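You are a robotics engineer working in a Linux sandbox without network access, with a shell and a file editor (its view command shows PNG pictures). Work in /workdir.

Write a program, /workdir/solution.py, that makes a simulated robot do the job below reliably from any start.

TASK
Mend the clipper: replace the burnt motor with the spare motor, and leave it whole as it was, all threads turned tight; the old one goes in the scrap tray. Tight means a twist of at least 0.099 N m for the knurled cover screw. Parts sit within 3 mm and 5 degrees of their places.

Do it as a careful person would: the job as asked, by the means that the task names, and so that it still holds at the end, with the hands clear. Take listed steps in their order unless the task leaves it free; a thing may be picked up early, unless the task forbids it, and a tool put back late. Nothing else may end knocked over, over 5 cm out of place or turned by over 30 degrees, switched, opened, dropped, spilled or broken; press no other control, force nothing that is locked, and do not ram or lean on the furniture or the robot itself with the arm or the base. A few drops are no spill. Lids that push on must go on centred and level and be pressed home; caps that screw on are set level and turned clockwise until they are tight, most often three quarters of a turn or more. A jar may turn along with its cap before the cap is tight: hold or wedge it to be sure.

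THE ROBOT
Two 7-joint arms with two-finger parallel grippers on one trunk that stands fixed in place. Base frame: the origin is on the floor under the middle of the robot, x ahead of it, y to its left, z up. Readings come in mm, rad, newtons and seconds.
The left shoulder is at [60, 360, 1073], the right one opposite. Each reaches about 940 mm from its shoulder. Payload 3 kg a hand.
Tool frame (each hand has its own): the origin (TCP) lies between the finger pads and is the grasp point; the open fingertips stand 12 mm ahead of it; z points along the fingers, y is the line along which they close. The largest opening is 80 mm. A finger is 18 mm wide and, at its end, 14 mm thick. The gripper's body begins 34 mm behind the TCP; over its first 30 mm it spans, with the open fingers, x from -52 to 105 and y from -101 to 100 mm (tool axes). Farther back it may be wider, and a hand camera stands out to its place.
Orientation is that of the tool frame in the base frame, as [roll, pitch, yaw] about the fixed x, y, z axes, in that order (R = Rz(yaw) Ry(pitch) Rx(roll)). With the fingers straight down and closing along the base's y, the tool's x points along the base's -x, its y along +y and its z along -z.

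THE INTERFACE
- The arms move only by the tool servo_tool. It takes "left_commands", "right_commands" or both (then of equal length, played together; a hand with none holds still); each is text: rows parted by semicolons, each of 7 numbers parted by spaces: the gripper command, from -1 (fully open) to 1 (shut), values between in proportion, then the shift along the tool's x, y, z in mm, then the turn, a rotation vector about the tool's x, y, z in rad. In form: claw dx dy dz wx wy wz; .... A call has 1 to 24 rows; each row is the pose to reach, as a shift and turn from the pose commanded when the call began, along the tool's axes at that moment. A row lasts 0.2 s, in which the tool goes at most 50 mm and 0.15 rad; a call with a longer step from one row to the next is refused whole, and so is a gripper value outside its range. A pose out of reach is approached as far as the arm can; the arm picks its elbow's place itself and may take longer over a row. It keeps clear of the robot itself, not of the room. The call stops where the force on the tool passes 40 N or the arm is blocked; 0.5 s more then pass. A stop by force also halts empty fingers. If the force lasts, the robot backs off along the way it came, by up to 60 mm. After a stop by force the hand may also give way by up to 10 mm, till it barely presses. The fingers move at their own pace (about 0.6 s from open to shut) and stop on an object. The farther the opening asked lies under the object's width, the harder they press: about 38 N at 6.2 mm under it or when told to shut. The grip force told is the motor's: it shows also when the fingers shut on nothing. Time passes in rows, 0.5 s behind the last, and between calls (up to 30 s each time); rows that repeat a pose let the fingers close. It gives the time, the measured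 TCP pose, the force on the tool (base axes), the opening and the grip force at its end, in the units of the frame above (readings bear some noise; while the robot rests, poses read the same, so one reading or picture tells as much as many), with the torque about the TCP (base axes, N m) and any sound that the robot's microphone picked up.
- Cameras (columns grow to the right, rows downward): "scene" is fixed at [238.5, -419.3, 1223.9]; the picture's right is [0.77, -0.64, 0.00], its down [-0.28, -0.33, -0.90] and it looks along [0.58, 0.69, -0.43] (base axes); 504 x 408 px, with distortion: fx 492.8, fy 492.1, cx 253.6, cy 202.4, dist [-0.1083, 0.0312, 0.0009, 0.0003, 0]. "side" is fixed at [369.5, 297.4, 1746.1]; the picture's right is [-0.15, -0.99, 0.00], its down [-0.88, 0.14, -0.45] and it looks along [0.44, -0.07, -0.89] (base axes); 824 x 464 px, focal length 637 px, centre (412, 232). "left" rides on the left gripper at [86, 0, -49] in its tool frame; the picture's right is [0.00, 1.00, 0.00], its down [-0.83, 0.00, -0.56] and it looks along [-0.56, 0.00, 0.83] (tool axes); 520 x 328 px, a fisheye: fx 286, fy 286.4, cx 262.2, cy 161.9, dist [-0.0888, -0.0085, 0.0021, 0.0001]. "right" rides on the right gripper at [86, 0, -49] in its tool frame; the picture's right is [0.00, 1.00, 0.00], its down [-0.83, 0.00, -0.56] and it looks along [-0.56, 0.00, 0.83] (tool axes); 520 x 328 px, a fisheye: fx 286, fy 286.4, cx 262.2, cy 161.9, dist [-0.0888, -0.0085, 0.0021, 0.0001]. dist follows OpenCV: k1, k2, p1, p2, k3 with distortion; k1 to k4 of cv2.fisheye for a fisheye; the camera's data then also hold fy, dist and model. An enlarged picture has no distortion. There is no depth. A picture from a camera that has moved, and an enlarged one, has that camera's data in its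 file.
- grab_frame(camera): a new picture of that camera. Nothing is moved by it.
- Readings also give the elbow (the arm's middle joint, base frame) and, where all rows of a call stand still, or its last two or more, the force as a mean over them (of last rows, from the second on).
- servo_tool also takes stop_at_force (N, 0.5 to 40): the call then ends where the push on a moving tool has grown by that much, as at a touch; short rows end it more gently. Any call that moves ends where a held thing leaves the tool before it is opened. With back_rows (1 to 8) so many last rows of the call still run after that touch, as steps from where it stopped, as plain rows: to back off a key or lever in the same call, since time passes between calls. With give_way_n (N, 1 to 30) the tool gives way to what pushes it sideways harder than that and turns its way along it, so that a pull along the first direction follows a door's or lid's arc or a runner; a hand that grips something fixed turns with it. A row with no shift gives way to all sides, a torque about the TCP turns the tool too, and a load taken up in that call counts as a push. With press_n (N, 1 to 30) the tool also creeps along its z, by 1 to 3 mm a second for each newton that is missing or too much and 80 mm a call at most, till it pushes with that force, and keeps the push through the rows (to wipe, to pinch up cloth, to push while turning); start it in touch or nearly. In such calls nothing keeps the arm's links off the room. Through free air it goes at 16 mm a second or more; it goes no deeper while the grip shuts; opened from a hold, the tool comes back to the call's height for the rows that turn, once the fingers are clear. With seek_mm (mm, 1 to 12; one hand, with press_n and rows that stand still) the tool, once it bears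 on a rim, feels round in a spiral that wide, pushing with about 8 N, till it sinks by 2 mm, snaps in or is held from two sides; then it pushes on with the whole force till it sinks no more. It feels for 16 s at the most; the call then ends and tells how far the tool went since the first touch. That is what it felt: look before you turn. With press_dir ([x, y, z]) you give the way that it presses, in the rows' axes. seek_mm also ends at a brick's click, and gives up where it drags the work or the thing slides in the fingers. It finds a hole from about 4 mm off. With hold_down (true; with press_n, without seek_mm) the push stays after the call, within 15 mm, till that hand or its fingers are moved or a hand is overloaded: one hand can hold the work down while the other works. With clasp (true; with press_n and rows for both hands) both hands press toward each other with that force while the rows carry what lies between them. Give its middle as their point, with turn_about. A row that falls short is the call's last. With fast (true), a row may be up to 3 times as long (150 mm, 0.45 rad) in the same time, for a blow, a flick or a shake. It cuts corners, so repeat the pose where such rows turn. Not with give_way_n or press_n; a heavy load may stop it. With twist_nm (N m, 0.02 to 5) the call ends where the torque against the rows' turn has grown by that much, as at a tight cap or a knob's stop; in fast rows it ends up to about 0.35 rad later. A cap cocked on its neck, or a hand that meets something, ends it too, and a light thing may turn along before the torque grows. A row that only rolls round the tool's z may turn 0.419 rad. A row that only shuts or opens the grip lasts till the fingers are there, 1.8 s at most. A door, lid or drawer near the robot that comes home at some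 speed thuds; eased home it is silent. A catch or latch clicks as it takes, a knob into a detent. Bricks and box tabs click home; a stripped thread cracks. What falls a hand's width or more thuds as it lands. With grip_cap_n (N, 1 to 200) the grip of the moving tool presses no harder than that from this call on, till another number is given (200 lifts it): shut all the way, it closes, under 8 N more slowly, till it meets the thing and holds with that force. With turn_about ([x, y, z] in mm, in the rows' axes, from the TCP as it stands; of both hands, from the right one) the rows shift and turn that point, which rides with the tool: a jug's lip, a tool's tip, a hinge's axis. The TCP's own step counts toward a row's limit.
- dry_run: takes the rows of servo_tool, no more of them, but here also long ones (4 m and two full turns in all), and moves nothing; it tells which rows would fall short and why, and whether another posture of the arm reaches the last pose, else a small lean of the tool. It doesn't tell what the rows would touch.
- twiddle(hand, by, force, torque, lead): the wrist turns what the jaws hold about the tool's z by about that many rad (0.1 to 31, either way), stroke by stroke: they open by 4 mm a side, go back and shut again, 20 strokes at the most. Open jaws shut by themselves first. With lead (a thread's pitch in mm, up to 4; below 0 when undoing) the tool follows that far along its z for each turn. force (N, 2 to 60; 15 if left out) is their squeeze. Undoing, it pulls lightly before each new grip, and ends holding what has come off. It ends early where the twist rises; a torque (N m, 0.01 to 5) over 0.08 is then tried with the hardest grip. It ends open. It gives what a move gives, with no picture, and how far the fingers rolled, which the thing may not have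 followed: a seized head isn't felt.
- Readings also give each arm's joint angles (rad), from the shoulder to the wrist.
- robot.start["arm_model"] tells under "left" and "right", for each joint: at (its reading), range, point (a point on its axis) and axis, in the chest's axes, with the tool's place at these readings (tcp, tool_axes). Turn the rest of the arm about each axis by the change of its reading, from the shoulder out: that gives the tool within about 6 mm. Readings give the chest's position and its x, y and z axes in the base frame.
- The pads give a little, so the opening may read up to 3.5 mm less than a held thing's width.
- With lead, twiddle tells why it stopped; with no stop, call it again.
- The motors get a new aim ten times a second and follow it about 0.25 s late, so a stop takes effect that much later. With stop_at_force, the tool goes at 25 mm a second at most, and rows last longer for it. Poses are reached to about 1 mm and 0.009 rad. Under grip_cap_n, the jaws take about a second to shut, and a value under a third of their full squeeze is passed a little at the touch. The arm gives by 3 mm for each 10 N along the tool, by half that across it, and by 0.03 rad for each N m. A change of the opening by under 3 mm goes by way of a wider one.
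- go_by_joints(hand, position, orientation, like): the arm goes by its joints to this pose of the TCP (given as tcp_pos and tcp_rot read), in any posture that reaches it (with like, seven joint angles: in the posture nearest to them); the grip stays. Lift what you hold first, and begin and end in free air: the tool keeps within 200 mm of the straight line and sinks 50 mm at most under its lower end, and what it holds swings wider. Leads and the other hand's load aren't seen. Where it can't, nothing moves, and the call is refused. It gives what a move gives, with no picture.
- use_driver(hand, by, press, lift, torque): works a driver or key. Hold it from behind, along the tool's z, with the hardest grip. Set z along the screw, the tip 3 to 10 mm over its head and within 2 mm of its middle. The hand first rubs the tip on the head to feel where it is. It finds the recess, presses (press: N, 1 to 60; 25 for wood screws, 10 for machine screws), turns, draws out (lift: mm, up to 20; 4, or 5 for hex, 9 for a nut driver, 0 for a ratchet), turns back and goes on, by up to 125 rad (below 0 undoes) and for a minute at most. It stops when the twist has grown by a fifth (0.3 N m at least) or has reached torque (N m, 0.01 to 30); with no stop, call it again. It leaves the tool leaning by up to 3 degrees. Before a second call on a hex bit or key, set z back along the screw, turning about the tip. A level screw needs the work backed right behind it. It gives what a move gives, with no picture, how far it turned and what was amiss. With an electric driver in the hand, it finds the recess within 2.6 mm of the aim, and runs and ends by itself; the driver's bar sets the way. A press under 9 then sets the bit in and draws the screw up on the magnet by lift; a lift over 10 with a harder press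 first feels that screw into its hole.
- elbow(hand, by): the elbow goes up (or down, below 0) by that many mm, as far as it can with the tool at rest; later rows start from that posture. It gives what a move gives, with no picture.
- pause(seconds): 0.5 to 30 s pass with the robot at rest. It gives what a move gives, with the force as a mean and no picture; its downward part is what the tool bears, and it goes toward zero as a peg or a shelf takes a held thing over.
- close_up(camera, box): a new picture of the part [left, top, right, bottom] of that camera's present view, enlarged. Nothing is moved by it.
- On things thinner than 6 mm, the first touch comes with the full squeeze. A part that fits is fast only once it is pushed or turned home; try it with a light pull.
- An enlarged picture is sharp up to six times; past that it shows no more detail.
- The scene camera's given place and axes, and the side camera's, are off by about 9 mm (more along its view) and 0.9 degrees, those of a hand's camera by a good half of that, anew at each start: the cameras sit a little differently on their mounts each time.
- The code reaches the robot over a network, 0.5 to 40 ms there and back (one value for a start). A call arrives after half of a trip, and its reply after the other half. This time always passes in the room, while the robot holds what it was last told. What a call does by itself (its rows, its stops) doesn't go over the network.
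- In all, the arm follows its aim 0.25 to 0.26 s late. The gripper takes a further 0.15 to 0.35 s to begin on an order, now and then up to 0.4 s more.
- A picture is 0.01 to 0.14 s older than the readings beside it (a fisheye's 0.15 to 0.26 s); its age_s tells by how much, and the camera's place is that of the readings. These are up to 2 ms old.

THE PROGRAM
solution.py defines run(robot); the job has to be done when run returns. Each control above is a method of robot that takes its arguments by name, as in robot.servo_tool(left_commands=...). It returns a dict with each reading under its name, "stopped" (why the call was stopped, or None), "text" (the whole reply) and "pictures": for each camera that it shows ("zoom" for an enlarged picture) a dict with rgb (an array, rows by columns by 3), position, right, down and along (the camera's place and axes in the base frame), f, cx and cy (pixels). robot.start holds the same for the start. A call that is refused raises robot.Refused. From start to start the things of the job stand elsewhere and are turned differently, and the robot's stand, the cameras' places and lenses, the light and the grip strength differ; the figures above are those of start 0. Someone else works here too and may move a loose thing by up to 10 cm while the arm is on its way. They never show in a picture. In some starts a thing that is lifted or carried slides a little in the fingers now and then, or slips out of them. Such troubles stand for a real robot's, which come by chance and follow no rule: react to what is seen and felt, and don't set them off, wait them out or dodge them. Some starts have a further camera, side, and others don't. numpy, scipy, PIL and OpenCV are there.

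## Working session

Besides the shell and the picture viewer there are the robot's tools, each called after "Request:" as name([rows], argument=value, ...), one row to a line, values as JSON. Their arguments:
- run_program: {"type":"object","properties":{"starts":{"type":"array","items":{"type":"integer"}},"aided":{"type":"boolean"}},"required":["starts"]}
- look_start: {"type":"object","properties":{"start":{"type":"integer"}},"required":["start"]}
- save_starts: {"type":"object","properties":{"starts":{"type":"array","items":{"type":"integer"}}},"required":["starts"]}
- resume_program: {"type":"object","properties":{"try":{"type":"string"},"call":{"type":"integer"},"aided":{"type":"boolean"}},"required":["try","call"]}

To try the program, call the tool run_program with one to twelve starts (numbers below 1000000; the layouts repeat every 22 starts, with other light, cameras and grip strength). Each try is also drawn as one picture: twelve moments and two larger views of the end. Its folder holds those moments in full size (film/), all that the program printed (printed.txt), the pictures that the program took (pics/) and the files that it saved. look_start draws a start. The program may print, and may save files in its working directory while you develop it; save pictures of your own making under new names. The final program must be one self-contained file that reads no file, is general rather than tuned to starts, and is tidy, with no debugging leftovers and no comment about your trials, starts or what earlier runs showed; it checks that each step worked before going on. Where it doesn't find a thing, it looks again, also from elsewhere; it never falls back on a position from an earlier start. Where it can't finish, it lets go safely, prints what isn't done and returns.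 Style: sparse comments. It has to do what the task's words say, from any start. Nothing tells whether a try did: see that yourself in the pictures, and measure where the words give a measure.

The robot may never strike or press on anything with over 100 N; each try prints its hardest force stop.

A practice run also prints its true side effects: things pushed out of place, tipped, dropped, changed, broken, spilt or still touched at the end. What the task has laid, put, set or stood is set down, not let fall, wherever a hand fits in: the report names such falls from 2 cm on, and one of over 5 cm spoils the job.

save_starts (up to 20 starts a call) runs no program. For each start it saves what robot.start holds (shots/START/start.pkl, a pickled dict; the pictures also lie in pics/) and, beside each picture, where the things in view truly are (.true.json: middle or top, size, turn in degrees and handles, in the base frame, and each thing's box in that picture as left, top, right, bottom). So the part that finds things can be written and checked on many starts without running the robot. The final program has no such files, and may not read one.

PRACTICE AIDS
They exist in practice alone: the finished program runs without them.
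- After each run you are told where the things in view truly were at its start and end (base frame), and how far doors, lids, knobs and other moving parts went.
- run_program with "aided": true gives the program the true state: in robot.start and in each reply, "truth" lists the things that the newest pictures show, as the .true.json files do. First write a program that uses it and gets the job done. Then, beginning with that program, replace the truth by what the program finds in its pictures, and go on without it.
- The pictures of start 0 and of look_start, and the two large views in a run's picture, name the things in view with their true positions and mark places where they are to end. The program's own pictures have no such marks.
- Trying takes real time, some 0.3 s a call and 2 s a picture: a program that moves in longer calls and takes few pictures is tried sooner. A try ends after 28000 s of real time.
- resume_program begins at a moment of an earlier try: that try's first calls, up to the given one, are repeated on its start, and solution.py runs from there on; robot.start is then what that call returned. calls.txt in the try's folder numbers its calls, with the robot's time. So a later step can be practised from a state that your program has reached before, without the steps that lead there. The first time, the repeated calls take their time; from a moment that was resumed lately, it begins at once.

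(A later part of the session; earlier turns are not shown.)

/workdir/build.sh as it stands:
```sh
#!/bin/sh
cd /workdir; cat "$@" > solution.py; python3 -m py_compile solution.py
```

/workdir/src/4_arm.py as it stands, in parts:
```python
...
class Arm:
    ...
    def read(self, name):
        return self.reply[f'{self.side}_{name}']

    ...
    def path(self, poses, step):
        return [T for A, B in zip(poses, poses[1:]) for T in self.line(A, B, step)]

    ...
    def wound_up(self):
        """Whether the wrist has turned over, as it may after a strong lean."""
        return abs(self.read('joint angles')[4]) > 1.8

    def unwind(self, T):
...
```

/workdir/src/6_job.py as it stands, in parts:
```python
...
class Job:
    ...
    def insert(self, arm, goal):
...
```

```bash
cd /workdir && python3 - <<'EOF'
import sys; sys.path.insert(0,'/tmp')
p='/workdir/src/4_arm.py'
s=open(p).read()
old='''        """Whether the wrist has turned over, as it may after a strong lean."""
        return abs(self.read('joint angles')[4]) > 1.8
'''
new='''        """Whether the upper arm or the forearm has rolled over, as it may after a strong lean."""
        return np.abs(self.read('joint angles')[2:5:2]).max() > 1.8
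'''
assert old in s
open(p,'w').write(s.replace(old,new))
EOF
cat src/x_log.py | head -110; ./build.sh src/[0-9]_*.py src/x_log.py
```

```text
# ---- development logging ----
import pickle, time, sys, os, traceback
np.set_printoptions(precision=2, suppress=True, linewidth=170)
LOG = dict(call=0, t=0.0, truth={}, n=0, job=None)
PARTS = (SCREW, COVER, CLAMP, YOKE, BURNT, SPARE, STAND, TRAY, BODY)
TRUE_NAME = {SCREW: 'knurled cover screw', COVER: 'clipper cover', CLAMP: 'motor clamp', YOKE: 'drive yoke', BURNT: 'burnt motor', SPARE: 'spare motor', STAND: 'screw stand', TRAY: 'scrap tray', BODY: 'hair clipper body'}
import builtins
def say(*a):
    with open('log.txt', 'a') as f: builtins.print(f"[{LOG['call']:4d} {LOG['t']:4.0f}]", *a, file=f)
def print(*a):
    say('PRINT', *a); builtins.print(f"[{LOG['call']}]", *[str(x)[:200] for x in a], flush=True)
class Proxy:
    def __init__(s, robot):
        s._r, s.start, s.Refused = robot, robot.start, robot.Refused
    def __getattr__(s, name):
        def call(**kw):
            r = getattr(s._r, name)(**kw)
            LOG['call'] += 1; LOG['t'] = r.get('time_s', LOG['t'])
            if r.get('pictures'): LOG['truth'] = {t['name']: t for t in r.get('truth', [])}
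            side = 'right' if 'right_commands' in kw or kw.get('hand') == 'right' else 'left'
            if r.get('stopped') or r.get('heard'):
                say('   !', side, np.array(r[side + '_tcp_pos']), 'w', r[side + '_gripper_width'], (r.get('stopped') or '')[:110], '| heard ' + str(r['heard']) if r.get('heard') else '', r.get('fingers rolled', ''))
            j = r.get(side + '_joint angles')
            if j is not None and abs(j[4]) > 1.3 and name != 'pause' and not r.get('pictures', {}).get('zoom'): say('   j', side, np.array(j), name)
            for line in r.get('text', '').split('\n'):
                if 'short' in line or 'out of reach' in line: say('   ?', line[:200])
            return r
        return call
def true_text(part):
    t = LOG['truth'].get(TRUE_NAME[part])
    return f"true {t.get('centre', t.get('top'))} {t.get('yaw')} tilt {t.get('tilt')}" if t else ''
_match, _calibrate, _photo, _load = match, calibrate, Arm.photo, Arm.load
def match(views, solids, poses, span, step, others=(), *a, **kw):
    t0 = time.process_time(); view = views[-1]
    score, T = _match(views, solids, poses, span, step, others, *a, **kw)
    part = next((p for p in PARTS if p.solids is solids), None)
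    if part:
        d = (moved(T, part.middle) - moved(poses[0], part.middle))
        say(f"   see {sys._getframe(1).f_code.co_name} {part.name} {score:.2f} at {moved(T, part.middle + X * (0.6 if part is BODY else 0))} yaw {heading(T) / DEG:.1f} tilt {tilt(T) / DEG:.1f} {true_text(part)} ({time.process_time() - t0:.1f}s) pic {view.call}")
        name = lambda s: next((p.name for p in PARTS if p.solids is s), None)
        with open('matches.pkl', 'ab') as f:
            pickle.dump(dict(call=view.call, calls=[v.call for v in views], a=a, part=part.name, poses=poses[:20], span=span, step=step, others=[(name(s), P) for s, P in others], kw=kw, score=score, T=T, who=sys._getframe(1).f_code.co_name, truth=LOG['truth'].get(TRUE_NAME[part])), f)
    return score, T
def calibrate(views, T, loose):
    score, T = _calibrate(views, T, loose)
    say(f'   cal {len(views)} {score:.2f} {T[:3, 3]} {heading(T) / DEG:.1f} mount {views[0].mount} {true_text(BODY)}')
    return score, T
def photo(self, p=None, half=None):
    v = _photo(self, p, half); v.call = LOG['call']
    with open('views.pkl', 'ab') as f:
        pickle.dump(dict(call=v.call, side=self.side, pic={k: x for k, x in v.pic.items() if k != 'rgb'}, mount=self.mount.copy(), hue=self.mat_hue.copy(), width=self.width, pose=self.pose, truth=LOG['truth'], held=(self.part.name, self.grasp) if self.part else None), f)
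    return v
def load(self):
    w = _load(self); say(f'   load {w:.2f}'); return w
Arm.photo, Arm.load = photo, load
_identify = Bench.identify
def identify(self, views, part, p, any_angle):
    with open('finds.pkl', 'ab') as f:
        pickle.dump(dict(calls=[v.call for v in views], part=part.name, p=p, any_angle=any_angle, z=self.z, poses={q.name: T for q, T in self.poses.items()}, truth=LOG['truth'].get(TRUE_NAME[part])), f)
    return _identify(self, views, part, p, any_angle)
Bench.identify = identify
_spots = Bench.coloured_spots
def coloured_spots(self, views, part, p, reach):
    lo, hi = p - reach, p + reach
    r = _spots(self, views, part, p, reach); say('   spots', *r, true_text(part), [v.call for v in views])
    with open('spots.pkl', 'ab') as f:
        pickle.dump(dict(calls=[v.call for v in views], part=part.name, lo=lo, hi=hi, poses={q.name: T for q, T in LOG['job'].bench.poses.items()}, truth=LOG['truth'].get(TRUE_NAME[part])), f)
    return r
Bench.coloured_spots = coloured_spots
_label = label_up
def label_up(views, T):
    r = _label(views, T); say('   label', 'kept' if r is T else 'FLIPPED', f'tilt {tilt(r) / DEG:.0f}', true_text(SPARE)); return r
_refit = Bench.refit_clipper
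def refit(self, views):
    ok = _refit(self, views); T = self.poses[BODY]; say('   refit', ok, T[:3, 3], f'{heading(T) / DEG:.1f}', true_text(BODY), [v.call for v in views]); return ok
Bench.refit_clipper = refit
def traced(name, text):
    inner = getattr(Job, name)
    def outer(self, *a, **k):
        LOG['job'] = self
        if text: say(name, text(self, *a, **k))
        t0 = time.process_time(); g0 = a[0].grasp if name == 'check_grasp' else None
        r = inner(self, *a, **k)
        if name == 'plan':
            if r[0]:
                q = r[0]; T = q[3] @ q[1]; lean, yaw, _ = q[0].split(T)
                say(f'plan {a[0].name} {r[1]:.0f}: {q[0].side} grasp {q[1][:3, 3]} lean {norm(lean) / DEG:.0f} yaw {yaw / DEG:.0f} goal {q[3][:3, 3]} {heading(q[3]) / DEG:.0f} spare {q[0].spare_reach(T):.0f} hand {self.bench.clearance(moved(T, HAND_POINTS), [a[0]]):.0f} ({time.process_time() - t0:.1f}s)')
            else: say('plan', a[0].name, 'none', f'({time.process_time() - t0:.1f}s)')
        if name == 'over_screw': say('   arc', r[0], round(r[1] / DEG), round(r[2] / DEG))
        if name == 'check_grasp' and a[0].part and a[0].grasp is not g0: say('   slid; grasp now', a[0].grasp[:3, 3], 'w', a[0].width)
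        if name == 'feel_mat': say('   mat felt', r, 'seen', self.bench.z, 'at', self.left.pose[:3, 3])
        if name == 'take_hold': say('   holds w', a[0].width, 'grip', a[0].read('gripper_force'), 'at', a[0].pose[:3, 3])
        if name == 'survey':
            for (box,), C in self.bench.card: say('   card', moved(C, [0, box[0][1], 0]), moved(C, [0, box[1][1], 0]))
            pickle.dump((self.bench.z, {p.name: T for p, T in self.bench.poses.items()}, self.bench.card, self.bench.mat), open('bench.pkl', 'wb'))
        return r
    setattr(Job, name, outer)
for n in ('plan', 'over_screw', 'take_hold', 'survey', 'check_grasp', 'feel_mat'): traced(n, None)
traced('hunt', lambda s, p, *a, **k: p.name); traced('pick', lambda s, a, p, *r: f'{a.side} {p.name}'); traced('put', lambda s, a, g, pl: f'{a.part.name} {pl.__name__} tcp {(g @ a.grasp)[:3, 3]}')
traced('shove', lambda s, p: p.name); traced('unscrew', lambda s: ''); traced('tighten', lambda s: '')
_run = run
def run(robot):
    try: _run(Proxy(robot))
    except Exception: say(traceback.format_exc()); builtins.print('CRASH', traceback.format_exc()[-400:])
    say('end')
```

Request:
run_program(starts=[132,133,134,135,136,137,138,139,140,141,142,143])

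```text
start 132: the program ran to its end; ended at 828 s after 494 calls; force stops 0; side effects: none; picture: runs/040_start132/film.png
truly, at the start (base frame, mm): spare motor middle [762.0, -89.0, 752.0], turned 56.0 degrees; clipper cover middle [790.0, 220.0, 778.0], turned -90.0 degrees; knurled cover screw middle [790.0, 234.0, 790.0], turned -90.0 degrees; scrap tray top [876.0, 8.0, 746.0], turned 38.0 degrees; hair clipper body middle [790.0, 205.0, 768.0], turned -90.0 degrees; scrap tray middle [876.0, 8.0, 753.0], turned 38.0 degrees
truly, at the end (base frame, mm): spare motor middle [790.0, 196.0, 764.0], turned -90.0 degrees; drive yoke middle [790.0, 172.0, 766.0], turned -90.0 degrees; clipper cover middle [790.0, 220.0, 778.0], turned -90.0 degrees; motor clamp middle [790.0, 205.0, 770.0], turned -90.0 degrees; knurled cover screw middle [790.0, 234.0, 790.0], turned -23.0 degrees; burnt motor middle [875.0, 8.0, 756.0], turned -37.0 degrees; scrap tray top [876.0, 8.0, 746.0], turned 37.0 degrees
[297] spare motor: it slipped from the fingers
[494] The clipper is mended.

start 133: the program ran to its end; ended at 741 s after 444 calls; force stops 0; side effects: none; picture: runs/040_start133/film.png
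truly, at the start (base frame, mm): spare motor middle [702.0, -48.0, 752.0], turned -44.0 degrees; clipper cover middle [790.0, 170.0, 778.0], turned -90.0 degrees; knurled cover screw middle [790.0, 184.0, 790.0], turned -90.0 degrees; scrap tray top [750.0, -175.0, 746.0], turned -90.0 degrees; scrap tray middle [750.0, -175.0, 753.0], turned -90.0 degrees
truly, at the end (base frame, mm): spare motor middle [791.0, 144.0, 764.0], turned -90.0 degrees; clipper cover middle [790.0, 168.0, 778.0], turned -90.0 degrees; knurled cover screw middle [790.0, 182.0, 790.0], turned -24.0 degrees; burnt motor middle [748.0, -175.0, 756.0], turned -105.0 degrees; scrap tray top [750.0, -175.0, 746.0], turned -90.0 degrees
[444] The clipper is mended.

start 134: the program ran to its end; ended at 818 s after 496 calls; force stops 0; side effects: none; picture: runs/040_start134/film.png
truly, at the start (base frame, mm): spare motor middle [754.0, -106.0, 752.0], turned 39.0 degrees; clipper cover middle [690.0, 120.0, 778.0], turned -90.0 degrees; knurled cover screw middle [690.0, 134.0, 790.0], turned -90.0 degrees; scrap tray top [637.0, -168.0, 746.0], turned 33.0 degrees; scrap tray middle [637.0, -168.0, 753.0], turned 33.0 degrees; hair clipper body middle [690.0, 105.0, 768.0], turned -90.0 degrees; leaflet middle [821.0, 452.0, 875.0], turned -91.0 degrees
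truly, at the end (base frame, mm): spare motor middle [690.0, 95.0, 764.0], turned -90.0 degrees; drive yoke middle [690.0, 71.0, 766.0], turned -89.0 degrees; clipper cover middle [690.0, 119.0, 778.0], turned -90.0 degrees; motor clamp middle [690.0, 104.0, 770.0], turned -89.0 degrees; knurled cover screw middle [690.0, 133.0, 790.0], turned -7.0 degrees; burnt motor middle [637.0, -168.0, 756.0], turned -87.0 degrees; scrap tray top [637.0, -168.0, 746.0], turned 33.0 degrees; leaflet middle [821.0, 452.0, 875.0], turned -91.0 degrees; scrap tray middle [637.0, -168.0, 753.0], turned 33.0 degrees
[206] yoke: it slipped from the fingers
[496] The clipper is mended.

start 135: the program ran to its end; ended at 878 s after 533 calls; force stops 0; side effects: none; picture: runs/040_start135/film.png
truly, at the start (base frame, mm): spare motor middle [770.0, -101.0, 752.0], turned 162.0 degrees; clipper cover middle [740.0, 70.0, 778.0], turned -90.0 degrees; knurled cover screw middle [740.0, 84.0, 790.0], turned -90.0 degrees; scrap tray top [787.0, -212.0, 746.0], turned -173.0 degrees; scrap tray middle [787.0, -212.0, 753.0], turned -173.0 degrees; hair clipper body middle [740.0, 55.0, 768.0], turned -90.0 degrees
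truly, at the end (base frame, mm): spare motor middle [739.0, 46.0, 764.0], turned -89.0 degrees; drive yoke middle [740.0, 22.0, 766.0], turned -90.0 degrees; clipper cover middle [740.0, 70.0, 778.0], turned -90.0 degrees; motor clamp middle [740.0, 55.0, 770.0], turned -90.0 degrees; knurled cover screw middle [740.0, 84.0, 790.0], turned -30.0 degrees; burnt motor middle [788.0, -212.0, 756.0], turned -128.0 degrees; scrap tray top [787.0, -212.0, 746.0], turned -173.0 degrees
[213] yoke: it slipped from the fingers
[296] spare motor: it was not where it had been
[354] yoke: it slipped from the fingers
[533] The clipper is mended.

start 136: the program ran to its end; ended at 701 s after 420 calls; force stops 0; side effects: none; picture: runs/040_start136/film.png
truly, at the start (base frame, mm): spare motor middle [782.0, 45.0, 752.0], turned 5.0 degrees; clipper cover middle [690.0, 120.0, 778.0], turned -90.0 degrees; knurled cover screw middle [690.0, 134.0, 790.0], turned -90.0 degrees; scrap tray top [644.0, -102.0, 746.0], turned -26.0 degrees; leaflet middle [839.0, 401.0, 875.0], turned -89.0 degrees; scrap tray middle [644.0, -102.0, 753.0], turned -26.0 degrees; hair clipper body middle [690.0, 105.0, 768.0], turned -90.0 degrees
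truly, at the end (base frame, mm): spare motor middle [691.0, 94.0, 764.0], turned -89.0 degrees; clipper cover middle [690.0, 118.0, 778.0], turned -90.0 degrees; knurled cover screw middle [690.0, 132.0, 790.0], turned 50.0 degrees; burnt motor middle [644.0, -102.0, 756.0], turned -86.0 degrees; scrap tray top [644.0, -102.0, 746.0], turned -26.0 degrees; leaflet middle [839.0, 401.0, 875.0], turned -89.0 degrees
[420] The clipper is mended.

start 137: the program ran to its end; ended at 837 s after 484 calls; force stops 0; side effects: none; picture: runs/040_start137/film.png
truly, at the start (base frame, mm): spare motor middle [805.0, 10.0, 752.0], turned 121.0 degrees; clipper cover middle [690.0, 120.0, 778.0], turned -90.0 degrees; knurled cover screw middle [690.0, 134.0, 790.0], turned -90.0 degrees; scrap tray top [602.0, -99.0, 746.0], turned -173.0 degrees; scrap tray middle [602.0, -99.0, 753.0], turned -173.0 degrees; hair clipper body middle [690.0, 105.0, 768.0], turned -90.0 degrees; leaflet middle [846.0, 457.0, 875.0], turned -90.0 degrees
truly, at the end (base frame, mm): spare motor middle [690.0, 95.0, 764.0], turned -89.0 degrees; drive yoke middle [690.0, 72.0, 766.0], turned -89.0 degrees; clipper cover middle [690.0, 119.0, 778.0], turned -90.0 degrees; motor clamp middle [690.0, 104.0, 770.0], turned -89.0 degrees; knurled cover screw middle [690.0, 133.0, 790.0], turned -11.0 degrees; burnt motor middle [603.0, -97.0, 756.0], turned -83.0 degrees; scrap tray top [602.0, -99.0, 746.0], turned -173.0 degrees
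[372] cover: it was not where it had been
[484] The clipper is mended.

start 138: the program ran to its end; ended at 801 s after 491 calls; force stops 0; side effects: none; picture: runs/040_start138/film.png
truly, at the start (base frame, mm): spare motor middle [836.0, -51.0, 752.0], turned -61.0 degrees; clipper cover middle [790.0, 170.0, 778.0], turned -90.0 degrees; knurled cover screw middle [790.0, 184.0, 790.0], turned -90.0 degrees; scrap tray top [750.0, -175.0, 746.0], turned -90.0 degrees; scrap tray middle [750.0, -175.0, 753.0], turned -90.0 degrees; hair clipper body middle [790.0, 155.0, 768.0], turned -90.0 degrees
truly, at the end (base frame, mm): spare motor middle [791.0, 144.0, 764.0], turned -90.0 degrees; clipper cover middle [790.0, 168.0, 778.0], turned -90.0 degrees; knurled cover screw middle [790.0, 182.0, 790.0], turned -8.0 degrees; burnt motor middle [751.0, -176.0, 756.0], turned -106.0 degrees; scrap tray top [750.0, -175.0, 746.0], turned -90.0 degrees
[491] The clipper is mended.

start 139: the program ran to its end; ended at 765 s after 463 calls; force stops 0; side effects: none; picture: runs/040_start139/film.png
truly, at the start (base frame, mm): spare motor middle [671.0, 52.0, 752.0], turned 66.0 degrees; clipper cover middle [790.0, 120.0, 778.0], turned -90.0 degrees; knurled cover screw middle [790.0, 134.0, 790.0], turned -90.0 degrees; scrap tray top [750.0, -225.0, 746.0], turned -90.0 degrees; scrap tray middle [750.0, -225.0, 753.0], turned -90.0 degrees; hair clipper body middle [790.0, 105.0, 768.0], turned -90.0 degrees
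truly, at the end (base frame, mm): spare motor middle [790.0, 96.0, 764.0], turned -91.0 degrees; clipper cover middle [790.0, 120.0, 778.0], turned -90.0 degrees; knurled cover screw middle [790.0, 134.0, 790.0], turned -22.0 degrees; burnt motor middle [749.0, -226.0, 756.0], turned -134.0 degrees; scrap tray top [750.0, -225.0, 746.0], turned -90.0 degrees
[463] The clipper is mended.

start 140: the program ran to its end; ended at 813 s after 530 calls; force stops 0; side effects: none; picture: runs/040_start140/film.png
truly, at the start (base frame, mm): spare motor middle [847.0, -69.0, 752.0], turned -131.0 degrees; clipper cover middle [790.0, 120.0, 778.0], turned -90.0 degrees; knurled cover screw middle [790.0, 134.0, 790.0], turned -90.0 degrees; scrap tray top [707.0, -67.0, 746.0], turned -85.0 degrees; scrap tray middle [707.0, -67.0, 753.0], turned -85.0 degrees; hair clipper body middle [790.0, 105.0, 768.0], turned -90.0 degrees
truly, at the end (base frame, mm): spare motor middle [791.0, 94.0, 764.0], turned -89.0 degrees; clipper cover middle [790.0, 119.0, 778.0], turned -90.0 degrees; knurled cover screw middle [790.0, 132.0, 790.0], turned 24.0 degrees; burnt motor middle [709.0, -66.0, 756.0], turned -115.0 degrees; scrap tray top [707.0, -67.0, 746.0], turned -85.0 degrees
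[530] The clipper is mended.

start 141: the program ran to its end; ended at 770 s after 498 calls; force stops 0; side effects: none; picture: runs/040_start141/film.png
truly, at the start (base frame, mm): spare motor middle [661.0, 40.0, 752.0], turned -111.0 degrees; clipper cover middle [790.0, 120.0, 778.0], turned -90.0 degrees; knurled cover screw middle [790.0, 134.0, 790.0], turned -90.0 degrees; scrap tray top [750.0, -225.0, 746.0], turned -90.0 degrees; scrap tray middle [750.0, -225.0, 753.0], turned -90.0 degrees; hair clipper body middle [790.0, 105.0, 768.0], turned -90.0 degrees; leaflet middle [933.0, 446.0, 875.0], turned -92.0 degrees
truly, at the end (base frame, mm): spare motor middle [789.0, 96.0, 764.0], turned -91.0 degrees; clipper cover middle [789.0, 120.0, 778.0], turned -90.0 degrees; knurled cover screw middle [790.0, 134.0, 790.0], turned -12.0 degrees; burnt motor middle [748.0, -225.0, 756.0], turned -134.0 degrees; scrap tray top [750.0, -225.0, 746.0], turned -90.0 degrees
[498] The clipper is mended.

start 142: the program ran to its end; ended at 730 s after 462 calls; force stops 0; side effects: none; picture: runs/040_start142/film.png
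truly, at the start (base frame, mm): spare motor middle [563.0, 87.0, 752.0], turned -107.0 degrees; clipper cover middle [690.0, 120.0, 778.0], turned -90.0 degrees; knurled cover screw middle [690.0, 134.0, 790.0], turned -90.0 degrees; scrap tray top [650.0, -225.0, 746.0], turned -90.0 degrees; scrap tray middle [650.0, -225.0, 753.0], turned -90.0 degrees; hair clipper body middle [690.0, 105.0, 768.0], turned -90.0 degrees
truly, at the end (base frame, mm): spare motor middle [691.0, 94.0, 764.0], turned -89.0 degrees; clipper cover middle [690.0, 118.0, 778.0], turned -90.0 degrees; knurled cover screw middle [690.0, 132.0, 790.0], turned -22.0 degrees; burnt motor middle [650.0, -210.0, 756.0], turned -45.0 degrees; scrap tray top [650.0, -225.0, 746.0], turned -90.0 degrees; scrap tray middle [650.0, -225.0, 753.0], turned -90.0 degrees
[462] The clipper is mended.

start 143: the program ran to its end; ended at 752 s after 466 calls; force stops 0; side effects: none; picture: runs/040_start143/film.png
truly, at the start (base frame, mm): spare motor middle [758.0, -29.0, 752.0], turned 112.0 degrees; clipper cover middle [690.0, 120.0, 778.0], turned -90.0 degrees; knurled cover screw middle [690.0, 134.0, 790.0], turned -90.0 degrees; scrap tray top [639.0, -84.0, 746.0], turned 34.0 degrees; scrap tray middle [639.0, -84.0, 753.0], turned 34.0 degrees; hair clipper body middle [690.0, 105.0, 768.0], turned -90.0 degrees; insulating tape middle [870.0, -420.0, 749.0], turned -90.0 degrees; leaflet middle [832.0, 408.0, 875.0], turned -89.0 degrees
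truly, at the end (base frame, mm): spare motor middle [690.0, 96.0, 764.0], turned -89.0 degrees; clipper cover middle [690.0, 120.0, 778.0], turned -90.0 degrees; knurled cover screw middle [690.0, 134.0, 790.0], turned 49.0 degrees; burnt motor middle [639.0, -84.0, 756.0], turned -86.0 degrees; scrap tray top [639.0, -84.0, 746.0], turned 34.0 degrees; leaflet middle [832.0, 408.0, 875.0], turned -89.0 degrees
[466] The clipper is mended.
```

```bash
cd /workdir; cat lg; ./lg 040 134 185 235 170; echo; ./lg 040 135 195 235 170; echo; ./lg 040 135 335 385 170
```

```text
#!/bin/sh
# lg run start from to : compact log
sed -e 's/stopped in row [0-9]* (\(left\|right\) hand): the force on the tool changed.*asked[^|]*/touch /; s/stopped in row [0-9]* (\(left\|right\) hand): //; s/  */ /g; s/\[ /[/g; s/ \]/]/g; s/ ([0-9.]*s)//' /workdir/runs/$1_start$2/log.txt | awk -v a=${3:-0} -v b=${4:-99999} '{n=substr($1,2)+0} n>=a && n<=b' | cut -c1-${5:-190}
[187 322] see recheck yoke 0.83 at [690.53 72.13 766.31] yaw -90.5 tilt 0.0 pic 187
[191 328] holds w 25.1 grip 41.8 at [690.4 72.5 778.1]
[194 332] load -0.11
[195 333] put yoke mat tcp [605. 445.37 766.1]
[196 337] ! left [621.9 375.8 825.8] w 0.0 the held thing left the tool; the commanded pose is now the measured one 
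[197 339] hunt yoke
[206 353] see identify yoke 0.95 at [642.19 285.52 754.31] yaw 89.4 tilt 0.0 pic 206
[206 353] PRINT yoke: it slipped from the fingers
[206 353] plan yoke 44: left grasp [0. 0. 14.] lean 0 yaw -0 goal [665. 340. 742.31] -90 spare 185 hand 21
[206 353] plan yoke 40: left grasp [0. 0. 14.] lean 0 yaw -0 goal [590. -5. 742.31] -90 spare 148 hand 26
[206 353] pick left yoke
[209 361] see recheck yoke 0.95 at [642.34 285.51 754.31] yaw -90.5 tilt 0.0 pic 209
[216 369] holds w 11.7 grip 42.1 at [642.2 285.5 756.]
[217 370] put yoke mat tcp [664.86 340. 756.]
[220 376] ! left [665.5 339.5 756.2] w 11.7 touch 
[224 380] see recheck yoke 0.92 at [664.73 339.1 754.31] yaw -90.2 tilt 0.0 pic 224
[224 380] plan burnt motor 11: left grasp [0. 0. 21.] lean 0 yaw -87 goal [635.95 -158.86 746.31] -87 spare 20 hand 37
[224 380] pick left burnt motor
[227 386] see recheck burnt motor 0.82 at [689.85 95.84 764.31] yaw -88.6 tilt 0.0 pic 227
[233 393] holds w 25.5 grip 42.0 at [689.4 104.5 776.3]

[198 333] holds w 25.5 grip 37.7 at [739.7 21.2 776.5]
[201 337] load -0.03
[202 338] put yoke mat tcp [650. 130.31 764.5]
[203 341] ! left [650.4 130.6 795.] w 0.1 the held thing left the tool; the commanded pose is now the measured one 
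[204 343] hunt yoke
[213 356] see identify yoke 0.94 at [678.45 94.02 753.85] yaw 90.2 tilt 0.0 pic 213
[213 356] PRINT yoke: it slipped from the fingers
[213 356] plan yoke 11: left grasp [0. 0. 22.5] lean 0 yaw -90 goal [650. 130. 741.85] -90 spare 159 hand 21
[213 356] pick left yoke
[216 362] see recheck yoke 0.94 at [678.21 93.69 753.85] yaw -90.0 tilt 0.0 pic 216
[222 368] holds w 25.1 grip 37.4 at [678.3 94.2 763.4]
[223 370] put yoke mat tcp [650. 130.51 763.4]
[226 375] ! left [649.4 129.9 763.6] w 25.1 touch 
[230 379] see recheck yoke 0.94 at [649.15 129.7 753.85] yaw -89.5 tilt 0.0 pic 230
[230 379] plan burnt motor none
[230 379] plan burnt motor 12: left grasp [0. 0. 21.] lean 0 yaw -90 goal [634.98 4. 741.85] -90 spare 117 hand 28
[230 379] pick left burnt motor
[233 389] see recheck burnt motor 0.84 at [739.87 44.94 763.85] yaw -90.9 tilt 0.0 pic 233

[336 562] see recheck yoke 0.94 at [648.99 129.54 753.85] yaw -89.3 tilt 0.0 pic 336
[342 569] holds w 25.2 grip 37.8 at [648.5 129.6 763.6]
[343 570] put yoke seat tcp [740.66 21.93 775.6]
[344 573] ! left [724. 38.5 812.2] w 0.0 the held thing left the tool; the commanded pose is now the measured one 
[345 574] hunt yoke
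[354 588] see identify yoke 0.92 at [666.99 106.83 753.85] yaw 90.4 tilt 0.0 pic 354
[354 588] PRINT yoke: it slipped from the fingers
[354 588] plan yoke 1: left grasp [0. 0. 22.5] lean 0 yaw -90 goal [740.66 21.87 753.85] -90 spare 36 hand 36
[354 588] pick left yoke
[357 594] see recheck yoke 0.94 at [667.16 106.54 753.85] yaw -89.7 tilt 0.0 pic 357
[363 600] holds w 25.3 grip 38.1 at [666.9 106.2 764.6]
[364 602] put yoke seat tcp [740.66 21.53 776.6]
[367 605] see check_grasp yoke 0.93 at [739.52 22.34 796.91] yaw -90.3 tilt 0.1 pic 367
[371 610] ! left [740.3 21.7 776.8] w 25.3 touch 
[372 612] ! left [740.5 21.5 776.8] w 25.3 touch 
[376 616] see recheck yoke 0.92 at [740.61 22.17 765.85] yaw -90.0 tilt 0.0 pic 376
[382 626] see refit_clipper clipper 0.75 at [741.72 69.43 768.04] yaw -89.7 tilt 0.0 pic 379
[382 626] refit True [740.65 54.96 741.85] -89.9 [379, 382]
[382 626] see recheck spare motor 0.65 at [741.22 46.01 763.85] yaw -90.0 tilt 0.0 pic 382
[382 626] see recheck yoke 0.66 at [740.76 22.31 765.85] yaw -90.5 tilt 0.0 pic 382
[382 626] plan clamp 1: left grasp [0. 0. 24.5] lean 0 yaw -90 goal [740.65 54.96 753.85] -90 spare 50 hand 27
[382 626] pick left clamp
[385 630] see recheck clamp 0.88 at [710.14 280.13 757.7] yaw -60.1 tilt 0.0 pic 385
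```

Request:
run_program(starts=[144,145,146,147,148,149,150,151,154,155,156,157])

```text
start 144: the program ran to its end; ended at 738 s after 485 calls; force stops 0; side effects: none; picture: runs/041_start144/film.png
truly, at the start (base frame, mm): spare motor middle [801.0, -19.0, 752.0], turned -58.0 degrees; clipper cover middle [790.0, 220.0, 778.0], turned -90.0 degrees; knurled cover screw middle [790.0, 234.0, 790.0], turned -90.0 degrees; scrap tray top [702.0, -9.0, 746.0], turned 95.0 degrees; scrap tray middle [702.0, -9.0, 753.0], turned 95.0 degrees; hair clipper body middle [790.0, 205.0, 768.0], turned -90.0 degrees
truly, at the end (base frame, mm): spare motor middle [791.0, 194.0, 764.0], turned -89.0 degrees; clipper cover middle [790.0, 218.0, 778.0], turned -90.0 degrees; knurled cover screw middle [790.0, 232.0, 790.0], turned 29.0 degrees; burnt motor middle [704.0, -6.0, 756.0], turned -70.0 degrees; scrap tray top [702.0, -9.0, 746.0], turned 95.0 degrees
[485] The clipper is mended.

start 145: the program ran to its end; ended at 817 s after 472 calls; force stops 0; side effects: none; picture: runs/041_start145/film.png
truly, at the start (base frame, mm): spare motor middle [731.0, -176.0, 752.0], turned 165.0 degrees; clipper cover middle [690.0, 70.0, 778.0], turned -90.0 degrees; knurled cover screw middle [690.0, 84.0, 790.0], turned -90.0 degrees; scrap tray top [650.0, -275.0, 746.0], turned -90.0 degrees; hair clipper body middle [690.0, 55.0, 768.0], turned -90.0 degrees; scrap tray middle [650.0, -275.0, 753.0], turned -90.0 degrees; leaflet middle [823.0, 393.0, 875.0], turned -91.0 degrees
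truly, at the end (base frame, mm): spare motor middle [690.0, 45.0, 764.0], turned -89.0 degrees; drive yoke middle [690.0, 21.0, 766.0], turned -89.0 degrees; clipper cover middle [690.0, 69.0, 778.0], turned -90.0 degrees; motor clamp middle [690.0, 54.0, 770.0], turned -90.0 degrees; knurled cover screw middle [690.0, 83.0, 790.0], turned -38.0 degrees; burnt motor middle [649.0, -275.0, 756.0], turned -135.0 degrees; scrap tray top [651.0, -275.0, 746.0], turned -90.0 degrees; scrap tray middle [651.0, -275.0, 753.0], turned -90.0 degrees; leaflet middle [823.0, 393.0, 875.0], turned -91.0 degrees
[156] cover: it slipped from the fingers
[472] The clipper is mended.

start 146: the program ran to its end; ended at 875 s after 493 calls; force stops 0; side effects: none; picture: runs/041_start146/film.png
truly, at the start (base frame, mm): spare motor middle [790.0, -56.0, 752.0], turned -118.0 degrees; clipper cover middle [690.0, 120.0, 778.0], turned -90.0 degrees; knurled cover screw middle [690.0, 134.0, 790.0], turned -90.0 degrees; scrap tray top [650.0, -225.0, 746.0], turned -90.0 degrees; scrap tray middle [650.0, -225.0, 753.0], turned -90.0 degrees; hair clipper body middle [690.0, 105.0, 768.0], turned -90.0 degrees; insulating tape middle [870.0, -420.0, 749.0], turned -90.0 degrees; leaflet middle [811.0, 446.0, 875.0], turned -89.0 degrees
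truly, at the end (base frame, mm): spare motor middle [690.0, 96.0, 764.0], turned -89.0 degrees; drive yoke middle [691.0, 72.0, 766.0], turned -89.0 degrees; clipper cover middle [690.0, 120.0, 778.0], turned -90.0 degrees; motor clamp middle [690.0, 105.0, 770.0], turned -90.0 degrees; knurled cover screw middle [690.0, 134.0, 790.0], turned -22.0 degrees; burnt motor middle [650.0, -211.0, 756.0], turned -45.0 degrees; scrap tray top [650.0, -225.0, 746.0], turned -90.0 degrees; scrap tray middle [650.0, -225.0, 753.0], turned -90.0 degrees; leaflet middle [811.0, 446.0, 875.0], turned -89.0 degrees
[247] spare motor: it slipped from the fingers
[281] spare motor: it is not seen upright in its place
[304] spare motor: it is not seen upright in its place
[352] yoke: it slipped from the fingers
[493] The clipper is mended.

start 147: the program ran to its end; ended at 765 s after 466 calls; force stops 0; side effects: none; picture: runs/041_start147/film.png
truly, at the start (base frame, mm): spare motor middle [830.0, 25.0, 752.0], turned -84.0 degrees; clipper cover middle [740.0, 120.0, 778.0], turned -90.0 degrees; knurled cover screw middle [740.0, 134.0, 790.0], turned -90.0 degrees; scrap tray top [743.0, -120.0, 746.0], turned -117.0 degrees; scrap tray middle [743.0, -120.0, 753.0], turned -117.0 degrees; hair clipper body middle [740.0, 105.0, 768.0], turned -90.0 degrees; leaflet middle [889.0, 420.0, 875.0], turned -90.0 degrees
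truly, at the end (base frame, mm): spare motor middle [740.0, 94.0, 764.0], turned -90.0 degrees; drive yoke middle [741.0, 70.0, 766.0], turned -89.0 degrees; clipper cover middle [741.0, 118.0, 778.0], turned -90.0 degrees; motor clamp middle [740.0, 103.0, 770.0], turned -90.0 degrees; knurled cover screw middle [740.0, 132.0, 790.0], turned -25.0 degrees; burnt motor middle [743.0, -121.0, 756.0], turned -57.0 degrees; scrap tray top [743.0, -120.0, 746.0], turned -117.0 degrees
[203] yoke: it slipped from the fingers
[466] The clipper is mended.

start 148: the program ran to its end; ended at 952 s after 562 calls; force stops 0; side effects: none; picture: runs/041_start148/film.png
truly, at the start (base frame, mm): spare motor middle [693.0, 62.0, 752.0], turned -6.0 degrees; clipper cover middle [590.0, 120.0, 778.0], turned -90.0 degrees; knurled cover screw middle [590.0, 134.0, 790.0], turned -90.0 degrees; scrap tray top [550.0, -225.0, 746.0], turned -90.0 degrees; hair clipper body middle [590.0, 105.0, 768.0], turned -90.0 degrees; leaflet middle [739.0, 420.0, 875.0], turned -90.0 degrees; scrap tray middle [550.0, -225.0, 753.0], turned -90.0 degrees
truly, at the end (base frame, mm): spare motor middle [590.0, 96.0, 764.0], turned -89.0 degrees; drive yoke middle [590.0, 72.0, 766.0], turned -89.0 degrees; clipper cover middle [590.0, 120.0, 778.0], turned -90.0 degrees; motor clamp middle [590.0, 105.0, 770.0], turned -90.0 degrees; knurled cover screw middle [590.0, 134.0, 790.0], turned -36.0 degrees; burnt motor middle [550.0, -225.0, 756.0], turned -90.0 degrees; scrap tray top [550.0, -225.0, 746.0], turned -90.0 degrees; leaflet middle [739.0, 420.0, 875.0], turned -90.0 degrees; scrap tray middle [550.0, -225.0, 753.0], turned -90.0 degrees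; insulating tape middle [770.0, -420.0, 749.0], turned -90.0 degrees
[255] burnt motor: it slipped from the fingers
[304] spare motor: it slipped from the fingers
[325] spare motor: it slipped from the fingers
[447] cover: it was not where it had been
[562] The clipper is mended.

start 149: the program ran to its end; ended at 742 s after 461 calls; force stops 0; side effects: none; picture: runs/041_start149/film.png
truly, at the start (base frame, mm): spare motor middle [730.0, 33.0, 752.0], turned 174.0 degrees; clipper cover middle [840.0, 220.0, 778.0], turned -90.0 degrees; knurled cover screw middle [840.0, 234.0, 790.0], turned -90.0 degrees; scrap tray top [854.0, -3.0, 746.0], turned -162.0 degrees; scrap tray middle [854.0, -3.0, 753.0], turned -162.0 degrees; hair clipper body middle [840.0, 205.0, 768.0], turned -90.0 degrees
truly, at the end (base frame, mm): spare motor middle [840.0, 195.0, 764.0], turned -89.0 degrees; clipper cover middle [840.0, 219.0, 778.0], turned -90.0 degrees; knurled cover screw middle [840.0, 233.0, 790.0], turned -8.0 degrees; burnt motor middle [840.0, -8.0, 756.0], turned -27.0 degrees; scrap tray top [854.0, -3.0, 746.0], turned -162.0 degrees
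[461] The clipper is mended.

start 150: the program ran to its end; ended at 768 s after 506 calls; force stops 0; side effects: none; picture: runs/041_start150/film.png
truly, at the start (base frame, mm): spare motor middle [821.0, -38.0, 752.0], turned 90.0 degrees; clipper cover middle [740.0, 120.0, 778.0], turned -90.0 degrees; knurled cover screw middle [740.0, 134.0, 790.0], turned -90.0 degrees; scrap tray top [676.0, -124.0, 746.0], turned 177.0 degrees; scrap tray middle [676.0, -124.0, 753.0], turned 177.0 degrees; hair clipper body middle [740.0, 105.0, 768.0], turned -90.0 degrees; leaflet middle [896.0, 418.0, 875.0], turned -90.0 degrees
truly, at the end (base frame, mm): spare motor middle [741.0, 95.0, 764.0], turned -89.0 degrees; clipper cover middle [740.0, 119.0, 778.0], turned -90.0 degrees; knurled cover screw middle [740.0, 133.0, 790.0], turned -6.0 degrees; burnt motor middle [676.0, -125.0, 756.0], turned -78.0 degrees; scrap tray top [676.0, -124.0, 746.0], turned 177.0 degrees
[506] The clipper is mended.

start 151: the program ran to its end; ended at 744 s after 444 calls; force stops 0; side effects: none; picture: runs/041_start151/film.png
truly, at the start (base frame, mm): spare motor middle [847.0, 9.0, 752.0], turned 68.0 degrees; clipper cover middle [790.0, 170.0, 778.0], turned -90.0 degrees; knurled cover screw middle [790.0, 184.0, 790.0], turned -90.0 degrees; scrap tray top [750.0, -175.0, 746.0], turned -90.0 degrees; scrap tray middle [750.0, -175.0, 753.0], turned -90.0 degrees; hair clipper body middle [790.0, 155.0, 768.0], turned -90.0 degrees
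truly, at the end (base frame, mm): spare motor middle [790.0, 145.0, 764.0], turned -90.0 degrees; clipper cover middle [790.0, 169.0, 778.0], turned -90.0 degrees; knurled cover screw middle [790.0, 183.0, 790.0], turned -25.0 degrees; burnt motor middle [749.0, -175.0, 756.0], turned -105.0 degrees; scrap tray top [750.0, -175.0, 746.0], turned -90.0 degrees
[444] The clipper is mended.

start 154: the program ran to its end; ended at 1008 s after 601 calls; force stops 0; side effects: none; picture: runs/041_start154/film.png
truly, at the start (base frame, mm): spare motor middle [762.0, -89.0, 752.0], turned 56.0 degrees; clipper cover middle [790.0, 220.0, 778.0], turned -90.0 degrees; knurled cover screw middle [790.0, 234.0, 790.0], turned -90.0 degrees; scrap tray top [876.0, 8.0, 746.0], turned 38.0 degrees; hair clipper body middle [790.0, 205.0, 768.0], turned -90.0 degrees
truly, at the end (base frame, mm): spare motor middle [791.0, 196.0, 764.0], turned -89.0 degrees; clipper cover middle [790.0, 220.0, 778.0], turned -90.0 degrees; knurled cover screw middle [790.0, 234.0, 790.0], turned 101.0 degrees; burnt motor middle [877.0, 9.0, 756.0], turned -37.0 degrees; scrap tray top [876.0, 8.0, 746.0], turned 38.0 degrees
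[442] screw: it slipped from the fingers
[469] screw: it is not seen upright in its place
[498] screw: it is not seen upright in its place
[601] The clipper is mended.

start 155: the program ran to its end; ended at 731 s after 431 calls; force stops 0; side effects: none; picture: runs/041_start155/film.png
truly, at the start (base frame, mm): spare motor middle [702.0, -48.0, 752.0], turned -44.0 degrees; clipper cover middle [790.0, 170.0, 778.0], turned -90.0 degrees; knurled cover screw middle [790.0, 184.0, 790.0], turned -90.0 degrees; scrap tray top [750.0, -175.0, 746.0], turned -90.0 degrees; scrap tray middle [750.0, -175.0, 753.0], turned -90.0 degrees; hair clipper body middle [790.0, 155.0, 768.0], turned -90.0 degrees
truly, at the end (base frame, mm): spare motor middle [789.0, 146.0, 764.0], turned -89.0 degrees; clipper cover middle [789.0, 170.0, 778.0], turned -90.0 degrees; knurled cover screw middle [790.0, 184.0, 790.0], turned -15.0 degrees; burnt motor middle [748.0, -174.0, 756.0], turned -105.0 degrees; scrap tray top [750.0, -175.0, 746.0], turned -90.0 degrees
[431] The clipper is mended.

start 156: the program ran to its end; ended at 764 s after 487 calls; force stops 0; side effects: none; picture: runs/041_start156/film.png
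truly, at the start (base frame, mm): spare motor middle [754.0, -106.0, 752.0], turned 39.0 degrees; clipper cover middle [690.0, 120.0, 778.0], turned -90.0 degrees; knurled cover screw middle [690.0, 134.0, 790.0], turned -90.0 degrees; scrap tray top [637.0, -168.0, 746.0], turned 33.0 degrees; scrap tray middle [637.0, -168.0, 753.0], turned 33.0 degrees; hair clipper body middle [690.0, 105.0, 768.0], turned -90.0 degrees
truly, at the end (base frame, mm): spare motor middle [690.0, 95.0, 764.0], turned -89.0 degrees; clipper cover middle [690.0, 119.0, 778.0], turned -90.0 degrees; knurled cover screw middle [690.0, 133.0, 790.0], turned -11.0 degrees; burnt motor middle [638.0, -167.0, 756.0], turned -87.0 degrees; scrap tray top [637.0, -168.0, 746.0], turned 33.0 degrees; leaflet middle [821.0, 452.0, 875.0], turned -91.0 degrees; scrap tray middle [637.0, -168.0, 753.0], turned 33.0 degrees
[487] The clipper is mended.

start 157: the program ran to its end; ended at 781 s after 474 calls; force stops 0; side effects: none; picture: runs/041_start157/film.png
truly, at the start (base frame, mm): spare motor middle [770.0, -101.0, 752.0], turned 162.0 degrees; clipper cover middle [740.0, 70.0, 778.0], turned -90.0 degrees; knurled cover screw middle [740.0, 84.0, 790.0], turned -90.0 degrees; scrap tray top [787.0, -212.0, 746.0], turned -173.0 degrees; hair clipper body middle [740.0, 55.0, 768.0], turned -90.0 degrees; scrap tray middle [787.0, -212.0, 753.0], turned -173.0 degrees
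truly, at the end (base frame, mm): spare motor middle [741.0, 45.0, 764.0], turned -89.0 degrees; clipper cover middle [740.0, 70.0, 778.0], turned -89.0 degrees; knurled cover screw middle [740.0, 84.0, 790.0], turned -20.0 degrees; burnt motor middle [785.0, -213.0, 756.0], turned -128.0 degrees; scrap tray top [787.0, -212.0, 746.0], turned -173.0 degrees
[474] The clipper is mended.
```

```bash
cd /workdir; cp solution.py old/solution_040.py; awk 'length>120 {print FILENAME": "FNR": "length}' src/[0-9]_*.py; python3 -m pyflakes solution.py 2>&1 | head; df -h /workdir | tail -1
```

```text
src/3_parts.py: 69: 123
src/5_bench.py: 94: 127
src/5_bench.py: 137: 124
src/5_bench.py: 184: 122
src/5_bench.py: 200: 125
src/6_job.py: 4: 122
src/6_job.py: 366: 131
src/6_job.py: 376: 127
src/6_job.py: 380: 128
src/6_job.py: 595: 121
python3.13: No module named pyflakes
/dev/vda        252G  3.3G   78G   5% /
```

```bash
cd /workdir; ./lg 041 154 425 620 200; ls runs/041_start154 | head -20; tail -32 runs/041_start154/calls.txt | cut -c1-200
```

```text
[430 658] holds w 14.5 grip 52.7 at [799.1 380.1 772.5]
[431 659] put screw seat tcp [790.28 234.53 808.8]
[432 662] ! left [789.7 232.6 839.2] w 0.1 the held thing left the tool; the commanded pose is now the measured one 
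[433 664] hunt screw
[442 676] see identify screw 0.92 at [767.89 340.63 752.08] yaw -0.2 tilt 180.0 pic 442
[442 676] PRINT screw: it slipped from the fingers
[442 676] plan screw none
[442 676] plan screw 297: left grasp [-1.55 -5.77 4.26] lean 13 yaw -171 goal [703.83 -5.01 759.71] 90 spare 18 hand 30
[442 676] pick left screw
[446 692] see recheck screw 0.59 at [768.2 340.98 752.08] yaw -0.5 tilt 180.0 pic 446
[452 699] holds w 13.8 grip 52.3 at [767.5 347.2 758.8]
[453 700] put screw between tcp [697.09 -6.62 762.4]
[458 715] ! left [696.9 -5.9 762.3] w 13.8 touch 
[462 719] hunt screw
[469 732] see identify screw 0.92 at [681.89 -5.19 752.08] yaw -89.6 tilt 180.0 pic 469
[469 732] PRINT screw: it is not seen upright in its place
[469 732] plan screw none
[469 732] plan screw 250: left grasp [0. 5.98 4.26] lean 29 yaw -150 goal [689.09 0.23 753.57] -60 spare 14 hand 10
[469 732] pick left screw
[470 743] j left [0.68 0.73 -0.1 1.82 -1.94 0.44 -0.69] servo_tool
[471 744] j left [0.68 0.73 -0.1 1.82 -1.94 0.44 -0.7] servo_tool
[473 745] see recheck screw 0.69 at [681.91 -4.72 752.08] yaw -89.1 tilt 180.0 pic 473
[474 746] j left [0.65 0.82 -0.1 1.72 -1.94 0.42 -0.71] servo_tool
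[475 747] j left [0.65 0.82 -0.1 1.72 -1.94 0.42 -0.71] servo_tool
[476 748] j left [0.64 0.88 -0.1 1.66 -1.92 0.41 -0.73] servo_tool
[477 750] j left [0.63 0.89 -0.1 1.64 -1.92 0.4 -0.74] servo_tool
[478 750] j left [0.63 0.89 -0.1 1.64 -1.93 0.39 -0.72] servo_tool
[479 751] j left [0.63 0.89 -0.1 1.64 -1.93 0.4 -0.73] servo_tool
[480 752] j left [0.63 0.89 -0.1 1.64 -1.93 0.4 -0.73] servo_tool
[480 752] holds w 14.4 grip 51.7 at [676.6 -4.6 759.1]
[481 753] j left [0.63 0.84 -0.1 1.67 -1.9 0.39 -0.76] servo_tool
[481 753] put screw between tcp [684.38 -2.47 758.45]
[487 772] ! left [685.8 0.2 758.2] w 14.4 touch 
[491 776] hunt screw
[498 788] see identify screw 0.83 at [682.19 -2.46 749.73] yaw -149.6 tilt 90.0 pic 498
[498 788] PRINT screw: it is not seen upright in its place
[498 788] plan screw 70: left grasp [-9.19 0. 23.51] lean 50 yaw -45 goal [790.28 234.53 784.18] -45 spare 150 hand 20
[498 788] plan screw 172: left grasp [-6. 0. 15.8] lean 0 yaw -180 goal [705.7 -5.01 749.73] 180 spare 65 hand 37
[498 788] pick left screw
[501 798] see recheck screw 0.85 at [682.08 -2.56 749.73] yaw -150.3 tilt 90.0 pic 501
[506 804] holds w 14.2 grip 52.5 at [670.8 -9.3 759.6]
[507 805] put screw seat tcp [783.39 241.44 808.16]
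[511 812] see check_grasp screw 0.76 at [789.03 235.47 826.62] yaw -44.9 tilt 0.3 pic 511
[514 816] ! left [782.8 241.7 808.1] w 14.2 touch 
[518 820] see recheck screw 0.88 at [789.24 235.05 794.88] yaw -45.9 tilt 0.0 pic 518
[518 820] tighten 
[521 825] see recheck screw 0.95 at [789.56 234.21 794.88] yaw -45.7 tilt 0.0 pic 521
[525 829] arc [789.56 234.21 808.68] -70 70
[571 920] ! left [789.4 234.5 804.6] w 15.1 the torque grew by the amount asked; the commanded pose is now the measured one 
[577 939] ! left [790.5 234.2 804.1] w 24.9 the twist at the wrist rose to the torque asked for 0.209
[583 963] ! left [790.1 233.7 804.7] w 14.9 the torque grew by the amount asked; the commanded pose is now the measured one 
[586 977] ! left [789.9 233.7 804.6] w 24.8 the twist at the wrist rose to the torque asked for 0.035
[592 994] ! left [790.1 234.2 805.5] w 24.6 the twist at the wrist rose to the torque asked for 0.035
[597 1001] see recheck scrap tray 0.75 at [875.49 8.32 752.88] yaw 37.5 tilt 0.0 pic 597
[600 1004] see recheck burnt motor 0.74 at [876.87 9.59 755.88] yaw -37.2 tilt 0.0 pic 600
[601 1008] PRINT The clipper is mended.
[601 1008] end
bench.pkl
calls.txt
film
film.png
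finds.pkl
log.txt
matches.pkl
pics
printed.txt
solution.py
views.pkl
570 918.0 s servo_tool
571 920.0 s servo_tool
572 921.4 s servo_tool
573 923.9 s servo_tool
574 924.6 s servo_tool
575 925.3 s servo_tool
576 926.0 s servo_tool
577 939.1 s twiddle
578 940.6 s servo_tool
579 941.9 s servo_tool
580 942.6 s servo_tool
581 959.4 s twiddle
582 961.2 s servo_tool
583 962.6 s servo_tool
584 963.9 s servo_tool
585 964.8 s servo_tool
586 977.3 s twiddle
587 978.7 s servo_tool
588 979.8 s servo_tool
589 980.6 s servo_tool
590 981.3 s servo_tool
591 982.0 s servo_tool
592 994.1 s twiddle
593 995.3 s servo_tool
594 996.6 s servo_tool
595 999.7 s servo_tool
596 1000.7 s pause
597 1000.8 s close_up
598 1002.5 s servo_tool
599 1003.5 s pause
600 1003.5 s close_up
601 1007.7 s servo_tool
```

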